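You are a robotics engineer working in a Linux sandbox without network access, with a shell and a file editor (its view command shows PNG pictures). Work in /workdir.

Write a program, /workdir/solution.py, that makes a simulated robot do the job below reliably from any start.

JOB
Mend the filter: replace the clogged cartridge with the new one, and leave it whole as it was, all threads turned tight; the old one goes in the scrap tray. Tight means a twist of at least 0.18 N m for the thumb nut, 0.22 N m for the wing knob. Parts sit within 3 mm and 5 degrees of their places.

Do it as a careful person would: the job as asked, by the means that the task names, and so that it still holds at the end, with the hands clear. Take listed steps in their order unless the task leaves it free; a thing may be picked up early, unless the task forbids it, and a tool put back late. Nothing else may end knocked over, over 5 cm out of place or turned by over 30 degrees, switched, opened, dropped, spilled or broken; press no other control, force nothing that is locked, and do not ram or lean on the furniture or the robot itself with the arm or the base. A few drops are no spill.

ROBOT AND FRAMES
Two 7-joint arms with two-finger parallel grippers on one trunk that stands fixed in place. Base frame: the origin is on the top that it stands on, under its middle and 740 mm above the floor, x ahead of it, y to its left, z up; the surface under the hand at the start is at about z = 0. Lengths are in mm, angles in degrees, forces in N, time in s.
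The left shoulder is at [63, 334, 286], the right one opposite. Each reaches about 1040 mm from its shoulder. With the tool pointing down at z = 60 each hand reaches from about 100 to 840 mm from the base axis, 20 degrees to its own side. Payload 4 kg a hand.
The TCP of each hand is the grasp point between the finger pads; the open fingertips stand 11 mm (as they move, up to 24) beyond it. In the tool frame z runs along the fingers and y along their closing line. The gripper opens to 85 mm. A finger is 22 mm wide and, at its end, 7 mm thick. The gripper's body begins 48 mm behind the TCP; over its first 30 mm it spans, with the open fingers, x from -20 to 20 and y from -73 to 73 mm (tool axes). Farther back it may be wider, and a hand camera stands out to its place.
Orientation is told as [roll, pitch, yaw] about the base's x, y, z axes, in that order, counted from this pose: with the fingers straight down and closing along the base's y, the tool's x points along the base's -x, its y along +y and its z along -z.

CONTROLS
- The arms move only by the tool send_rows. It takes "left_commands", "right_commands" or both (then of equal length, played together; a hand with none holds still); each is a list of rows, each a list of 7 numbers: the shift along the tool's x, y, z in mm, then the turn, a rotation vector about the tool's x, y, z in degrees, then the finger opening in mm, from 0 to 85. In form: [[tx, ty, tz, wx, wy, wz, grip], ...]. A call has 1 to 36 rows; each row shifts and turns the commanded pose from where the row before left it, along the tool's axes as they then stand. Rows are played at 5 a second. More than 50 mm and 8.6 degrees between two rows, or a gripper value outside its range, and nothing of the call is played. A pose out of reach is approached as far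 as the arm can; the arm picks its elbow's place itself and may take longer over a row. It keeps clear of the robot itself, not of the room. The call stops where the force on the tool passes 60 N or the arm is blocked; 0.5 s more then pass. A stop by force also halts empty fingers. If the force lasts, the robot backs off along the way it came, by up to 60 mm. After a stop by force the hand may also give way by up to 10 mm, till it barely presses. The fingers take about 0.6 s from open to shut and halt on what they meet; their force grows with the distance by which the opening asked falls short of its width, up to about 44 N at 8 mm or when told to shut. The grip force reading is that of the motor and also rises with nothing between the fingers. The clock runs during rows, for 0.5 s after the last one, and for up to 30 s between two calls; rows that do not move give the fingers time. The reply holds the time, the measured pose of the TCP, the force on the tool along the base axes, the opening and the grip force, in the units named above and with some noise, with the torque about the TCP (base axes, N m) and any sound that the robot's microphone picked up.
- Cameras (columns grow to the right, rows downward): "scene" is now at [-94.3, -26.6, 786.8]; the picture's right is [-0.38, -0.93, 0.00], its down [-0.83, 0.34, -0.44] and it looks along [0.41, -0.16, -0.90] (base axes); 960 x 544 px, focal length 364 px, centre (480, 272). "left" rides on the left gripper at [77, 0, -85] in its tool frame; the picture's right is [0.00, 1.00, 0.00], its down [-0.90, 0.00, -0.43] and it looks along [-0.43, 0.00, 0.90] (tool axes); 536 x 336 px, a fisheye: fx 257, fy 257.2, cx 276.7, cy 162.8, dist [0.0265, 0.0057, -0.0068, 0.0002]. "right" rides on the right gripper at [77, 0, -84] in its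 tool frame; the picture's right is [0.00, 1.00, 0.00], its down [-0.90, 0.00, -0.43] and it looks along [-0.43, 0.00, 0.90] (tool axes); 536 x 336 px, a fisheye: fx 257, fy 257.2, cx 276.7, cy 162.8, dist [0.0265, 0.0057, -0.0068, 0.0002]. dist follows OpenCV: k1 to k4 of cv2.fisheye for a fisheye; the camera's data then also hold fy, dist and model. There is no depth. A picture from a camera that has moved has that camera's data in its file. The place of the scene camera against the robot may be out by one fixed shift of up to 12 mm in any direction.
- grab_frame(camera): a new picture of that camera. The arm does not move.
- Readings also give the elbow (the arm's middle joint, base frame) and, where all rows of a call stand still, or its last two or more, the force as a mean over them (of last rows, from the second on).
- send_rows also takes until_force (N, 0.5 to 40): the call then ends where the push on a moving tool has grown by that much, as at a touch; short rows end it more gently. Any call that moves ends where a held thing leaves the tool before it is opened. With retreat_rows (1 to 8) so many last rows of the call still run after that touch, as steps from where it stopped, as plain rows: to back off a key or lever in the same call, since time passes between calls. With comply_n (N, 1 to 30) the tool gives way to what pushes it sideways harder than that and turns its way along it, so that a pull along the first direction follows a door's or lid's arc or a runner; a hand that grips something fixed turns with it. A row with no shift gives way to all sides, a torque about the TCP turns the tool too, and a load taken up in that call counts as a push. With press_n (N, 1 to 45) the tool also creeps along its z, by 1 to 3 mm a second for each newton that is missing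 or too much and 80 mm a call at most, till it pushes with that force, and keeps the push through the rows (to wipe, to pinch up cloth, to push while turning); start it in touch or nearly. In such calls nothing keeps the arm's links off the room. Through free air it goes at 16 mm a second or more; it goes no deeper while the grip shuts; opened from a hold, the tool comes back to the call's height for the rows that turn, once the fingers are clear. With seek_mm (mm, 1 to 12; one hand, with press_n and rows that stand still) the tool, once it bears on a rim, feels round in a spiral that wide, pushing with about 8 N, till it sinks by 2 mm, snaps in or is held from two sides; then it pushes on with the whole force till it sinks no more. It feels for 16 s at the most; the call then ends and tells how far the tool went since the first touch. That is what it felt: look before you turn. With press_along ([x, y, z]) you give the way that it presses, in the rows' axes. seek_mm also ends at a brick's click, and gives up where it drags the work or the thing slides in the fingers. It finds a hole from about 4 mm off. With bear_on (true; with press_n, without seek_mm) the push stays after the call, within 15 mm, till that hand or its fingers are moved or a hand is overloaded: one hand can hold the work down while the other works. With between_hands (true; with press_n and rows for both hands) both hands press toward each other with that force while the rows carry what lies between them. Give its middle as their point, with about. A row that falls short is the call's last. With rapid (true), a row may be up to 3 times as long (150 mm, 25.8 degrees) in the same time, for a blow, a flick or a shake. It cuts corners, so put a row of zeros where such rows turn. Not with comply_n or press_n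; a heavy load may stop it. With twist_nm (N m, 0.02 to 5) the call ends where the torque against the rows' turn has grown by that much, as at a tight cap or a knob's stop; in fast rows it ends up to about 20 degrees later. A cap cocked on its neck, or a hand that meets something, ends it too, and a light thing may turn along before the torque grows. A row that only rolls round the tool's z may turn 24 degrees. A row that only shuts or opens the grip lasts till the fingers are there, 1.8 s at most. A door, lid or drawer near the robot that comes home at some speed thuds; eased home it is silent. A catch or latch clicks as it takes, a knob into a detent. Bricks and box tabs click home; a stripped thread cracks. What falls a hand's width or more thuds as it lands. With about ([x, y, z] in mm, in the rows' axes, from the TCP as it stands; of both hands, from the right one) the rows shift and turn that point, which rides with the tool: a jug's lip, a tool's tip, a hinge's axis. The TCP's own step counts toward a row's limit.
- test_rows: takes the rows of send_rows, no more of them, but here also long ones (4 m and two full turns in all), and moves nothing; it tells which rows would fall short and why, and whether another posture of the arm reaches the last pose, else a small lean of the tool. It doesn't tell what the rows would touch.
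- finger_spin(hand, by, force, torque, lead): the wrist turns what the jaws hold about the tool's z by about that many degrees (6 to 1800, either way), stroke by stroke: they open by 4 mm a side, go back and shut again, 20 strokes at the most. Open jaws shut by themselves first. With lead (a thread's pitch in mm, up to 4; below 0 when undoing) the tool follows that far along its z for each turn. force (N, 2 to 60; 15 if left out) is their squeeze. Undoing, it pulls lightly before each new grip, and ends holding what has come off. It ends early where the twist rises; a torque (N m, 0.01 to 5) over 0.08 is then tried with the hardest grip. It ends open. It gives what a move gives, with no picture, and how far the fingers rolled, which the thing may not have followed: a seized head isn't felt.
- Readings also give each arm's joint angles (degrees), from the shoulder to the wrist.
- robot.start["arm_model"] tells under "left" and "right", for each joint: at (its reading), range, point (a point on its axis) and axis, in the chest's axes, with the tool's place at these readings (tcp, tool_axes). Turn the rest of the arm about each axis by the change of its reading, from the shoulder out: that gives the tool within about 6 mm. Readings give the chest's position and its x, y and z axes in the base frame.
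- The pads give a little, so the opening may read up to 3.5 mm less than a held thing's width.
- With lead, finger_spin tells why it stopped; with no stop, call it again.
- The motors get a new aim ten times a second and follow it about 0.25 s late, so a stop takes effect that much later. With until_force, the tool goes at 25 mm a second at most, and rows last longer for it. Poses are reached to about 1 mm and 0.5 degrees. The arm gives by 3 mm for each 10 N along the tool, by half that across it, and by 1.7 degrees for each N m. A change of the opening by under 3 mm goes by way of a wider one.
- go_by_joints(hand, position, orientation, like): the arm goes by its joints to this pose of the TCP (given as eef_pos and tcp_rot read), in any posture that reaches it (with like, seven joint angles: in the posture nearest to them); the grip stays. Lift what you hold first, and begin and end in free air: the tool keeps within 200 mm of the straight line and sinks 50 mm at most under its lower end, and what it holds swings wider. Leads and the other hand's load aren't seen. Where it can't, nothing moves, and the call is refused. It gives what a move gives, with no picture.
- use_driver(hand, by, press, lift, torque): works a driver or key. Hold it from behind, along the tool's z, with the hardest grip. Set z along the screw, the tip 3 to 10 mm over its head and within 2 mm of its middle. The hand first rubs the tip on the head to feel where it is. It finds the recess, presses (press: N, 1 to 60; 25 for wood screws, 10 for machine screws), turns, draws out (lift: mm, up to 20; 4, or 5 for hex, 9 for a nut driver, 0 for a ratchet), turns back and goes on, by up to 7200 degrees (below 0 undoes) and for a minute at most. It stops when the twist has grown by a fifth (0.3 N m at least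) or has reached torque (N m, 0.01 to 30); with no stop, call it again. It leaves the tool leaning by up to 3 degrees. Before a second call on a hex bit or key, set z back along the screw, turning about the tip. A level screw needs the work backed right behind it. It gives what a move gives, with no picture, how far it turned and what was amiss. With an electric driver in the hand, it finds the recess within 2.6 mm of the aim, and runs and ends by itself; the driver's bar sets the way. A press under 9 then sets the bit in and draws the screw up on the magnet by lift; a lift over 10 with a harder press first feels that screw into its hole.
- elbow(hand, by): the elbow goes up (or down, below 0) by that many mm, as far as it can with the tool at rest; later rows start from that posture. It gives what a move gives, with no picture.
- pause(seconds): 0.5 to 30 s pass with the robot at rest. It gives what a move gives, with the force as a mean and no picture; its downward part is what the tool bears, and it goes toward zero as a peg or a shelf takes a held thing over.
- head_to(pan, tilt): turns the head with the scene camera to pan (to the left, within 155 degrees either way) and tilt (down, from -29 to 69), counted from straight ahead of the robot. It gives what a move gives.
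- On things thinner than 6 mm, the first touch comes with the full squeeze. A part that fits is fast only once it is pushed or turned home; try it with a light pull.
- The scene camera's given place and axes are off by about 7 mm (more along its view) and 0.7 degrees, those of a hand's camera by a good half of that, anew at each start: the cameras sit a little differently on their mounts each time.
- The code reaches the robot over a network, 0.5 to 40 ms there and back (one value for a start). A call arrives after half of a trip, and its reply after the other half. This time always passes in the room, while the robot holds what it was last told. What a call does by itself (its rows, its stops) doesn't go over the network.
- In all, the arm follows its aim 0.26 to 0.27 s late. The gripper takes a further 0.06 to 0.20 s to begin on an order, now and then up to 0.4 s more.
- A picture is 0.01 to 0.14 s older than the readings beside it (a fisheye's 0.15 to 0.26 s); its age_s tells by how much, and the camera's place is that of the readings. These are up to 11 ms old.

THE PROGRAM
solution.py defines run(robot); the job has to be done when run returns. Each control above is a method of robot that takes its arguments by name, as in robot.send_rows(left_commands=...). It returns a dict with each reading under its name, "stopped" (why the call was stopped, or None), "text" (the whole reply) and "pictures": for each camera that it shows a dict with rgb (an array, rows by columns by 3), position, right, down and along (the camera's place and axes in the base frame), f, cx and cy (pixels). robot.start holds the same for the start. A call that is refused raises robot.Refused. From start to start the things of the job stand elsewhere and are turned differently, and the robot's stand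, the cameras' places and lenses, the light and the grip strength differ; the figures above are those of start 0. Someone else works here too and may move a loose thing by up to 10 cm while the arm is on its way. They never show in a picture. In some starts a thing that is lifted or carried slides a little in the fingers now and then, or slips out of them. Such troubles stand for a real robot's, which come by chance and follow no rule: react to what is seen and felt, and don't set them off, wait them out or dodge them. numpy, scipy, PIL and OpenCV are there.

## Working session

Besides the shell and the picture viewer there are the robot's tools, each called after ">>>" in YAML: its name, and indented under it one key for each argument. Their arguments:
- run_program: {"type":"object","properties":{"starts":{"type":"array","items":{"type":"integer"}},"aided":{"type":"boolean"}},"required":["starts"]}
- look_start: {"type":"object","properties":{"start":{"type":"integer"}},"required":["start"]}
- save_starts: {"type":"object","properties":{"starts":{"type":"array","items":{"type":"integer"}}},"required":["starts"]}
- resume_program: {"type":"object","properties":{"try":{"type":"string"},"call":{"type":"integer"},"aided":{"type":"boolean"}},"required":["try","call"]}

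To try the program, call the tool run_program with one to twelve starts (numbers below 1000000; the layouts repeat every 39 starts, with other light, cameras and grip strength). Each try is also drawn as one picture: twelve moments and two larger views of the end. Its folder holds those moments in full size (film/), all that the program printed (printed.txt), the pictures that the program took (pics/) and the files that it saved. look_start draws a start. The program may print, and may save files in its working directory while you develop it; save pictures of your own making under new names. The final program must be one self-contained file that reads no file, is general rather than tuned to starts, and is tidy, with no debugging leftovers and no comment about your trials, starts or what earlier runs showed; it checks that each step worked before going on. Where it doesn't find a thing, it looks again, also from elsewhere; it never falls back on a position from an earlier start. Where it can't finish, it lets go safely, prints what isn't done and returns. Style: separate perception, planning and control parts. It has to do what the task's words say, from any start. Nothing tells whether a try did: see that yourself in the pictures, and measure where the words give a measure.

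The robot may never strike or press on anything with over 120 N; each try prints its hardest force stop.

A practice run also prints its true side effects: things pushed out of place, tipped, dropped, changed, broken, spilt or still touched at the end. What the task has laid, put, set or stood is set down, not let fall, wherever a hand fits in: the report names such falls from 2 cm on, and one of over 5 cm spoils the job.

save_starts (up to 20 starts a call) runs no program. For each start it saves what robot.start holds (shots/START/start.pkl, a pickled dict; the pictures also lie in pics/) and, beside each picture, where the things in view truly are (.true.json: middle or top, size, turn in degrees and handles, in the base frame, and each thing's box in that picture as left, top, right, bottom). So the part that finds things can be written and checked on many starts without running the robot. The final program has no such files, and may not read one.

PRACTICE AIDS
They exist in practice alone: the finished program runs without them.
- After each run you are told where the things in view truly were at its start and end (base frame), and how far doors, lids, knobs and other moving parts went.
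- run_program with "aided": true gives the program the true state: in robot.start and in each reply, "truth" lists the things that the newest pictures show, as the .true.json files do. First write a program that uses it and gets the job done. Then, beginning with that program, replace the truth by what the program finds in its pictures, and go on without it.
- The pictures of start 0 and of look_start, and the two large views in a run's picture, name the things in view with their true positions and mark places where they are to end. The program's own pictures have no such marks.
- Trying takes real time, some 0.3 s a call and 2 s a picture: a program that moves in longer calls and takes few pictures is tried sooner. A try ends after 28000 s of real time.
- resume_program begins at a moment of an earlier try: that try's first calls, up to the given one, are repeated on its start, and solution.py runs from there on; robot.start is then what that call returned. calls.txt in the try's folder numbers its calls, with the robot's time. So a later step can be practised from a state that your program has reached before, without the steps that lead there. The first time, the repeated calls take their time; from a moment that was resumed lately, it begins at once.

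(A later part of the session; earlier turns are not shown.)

View /workdir/runs/058_start4055/film.png

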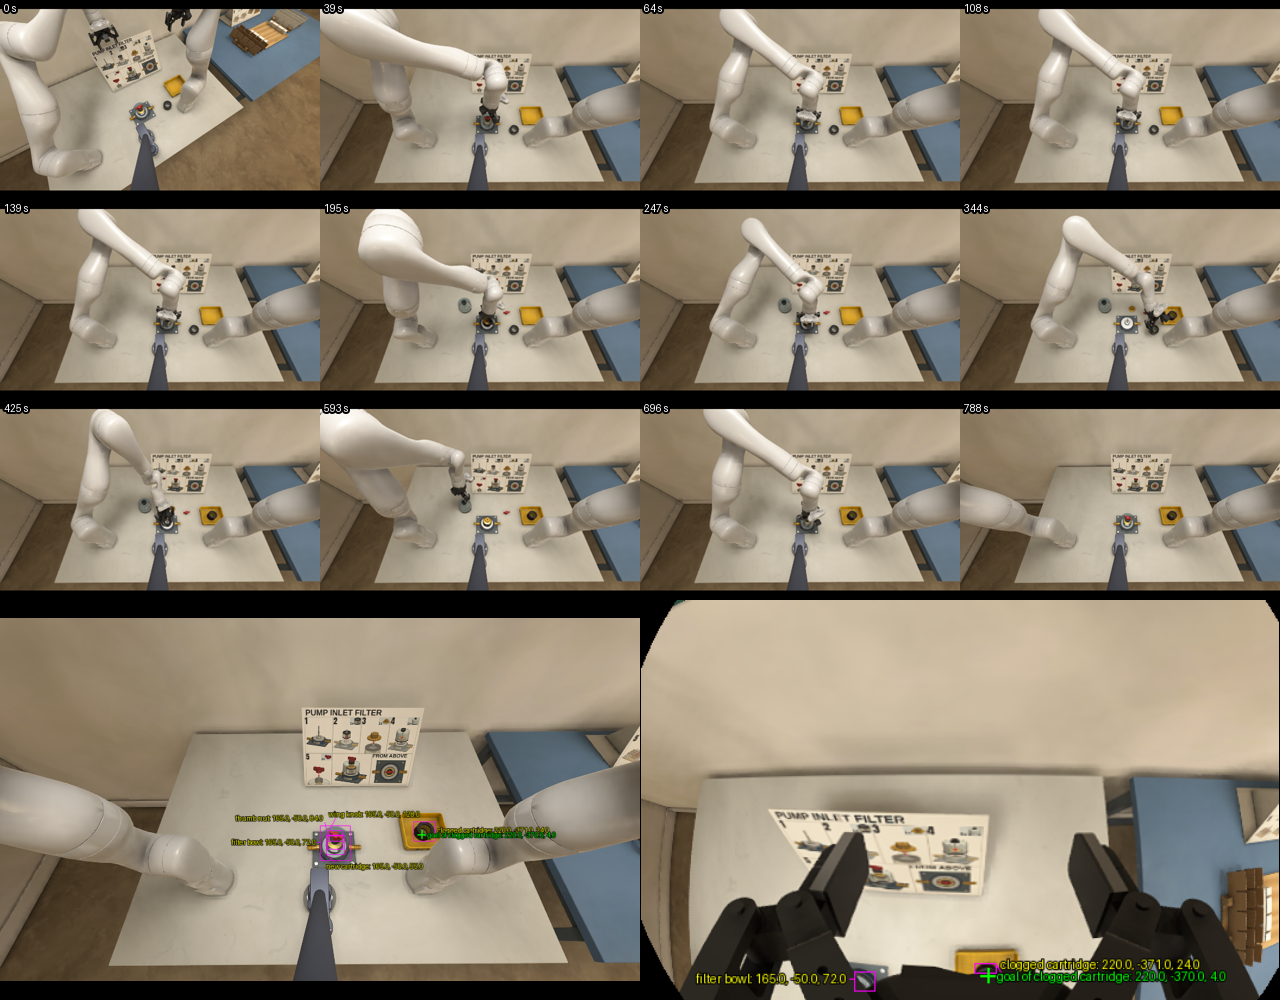

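```bash
cd /workdir && cmp solution.py runs/058_start4080/solution.py && echo same; grep -c slipped runs/05[78]_*/printed.txt | grep -v ':0'; grep -hE "^  |Stopped" runs/05[78]_*/printed.txt | sort | uniq -c
```

```text
same
runs/057_start4039/printed.txt:4
runs/057_start4042/printed.txt:2
runs/058_start4055/printed.txt:1
      5   the bowl slipped from the fingers
      2   the thumb nut slipped from the fingers
```

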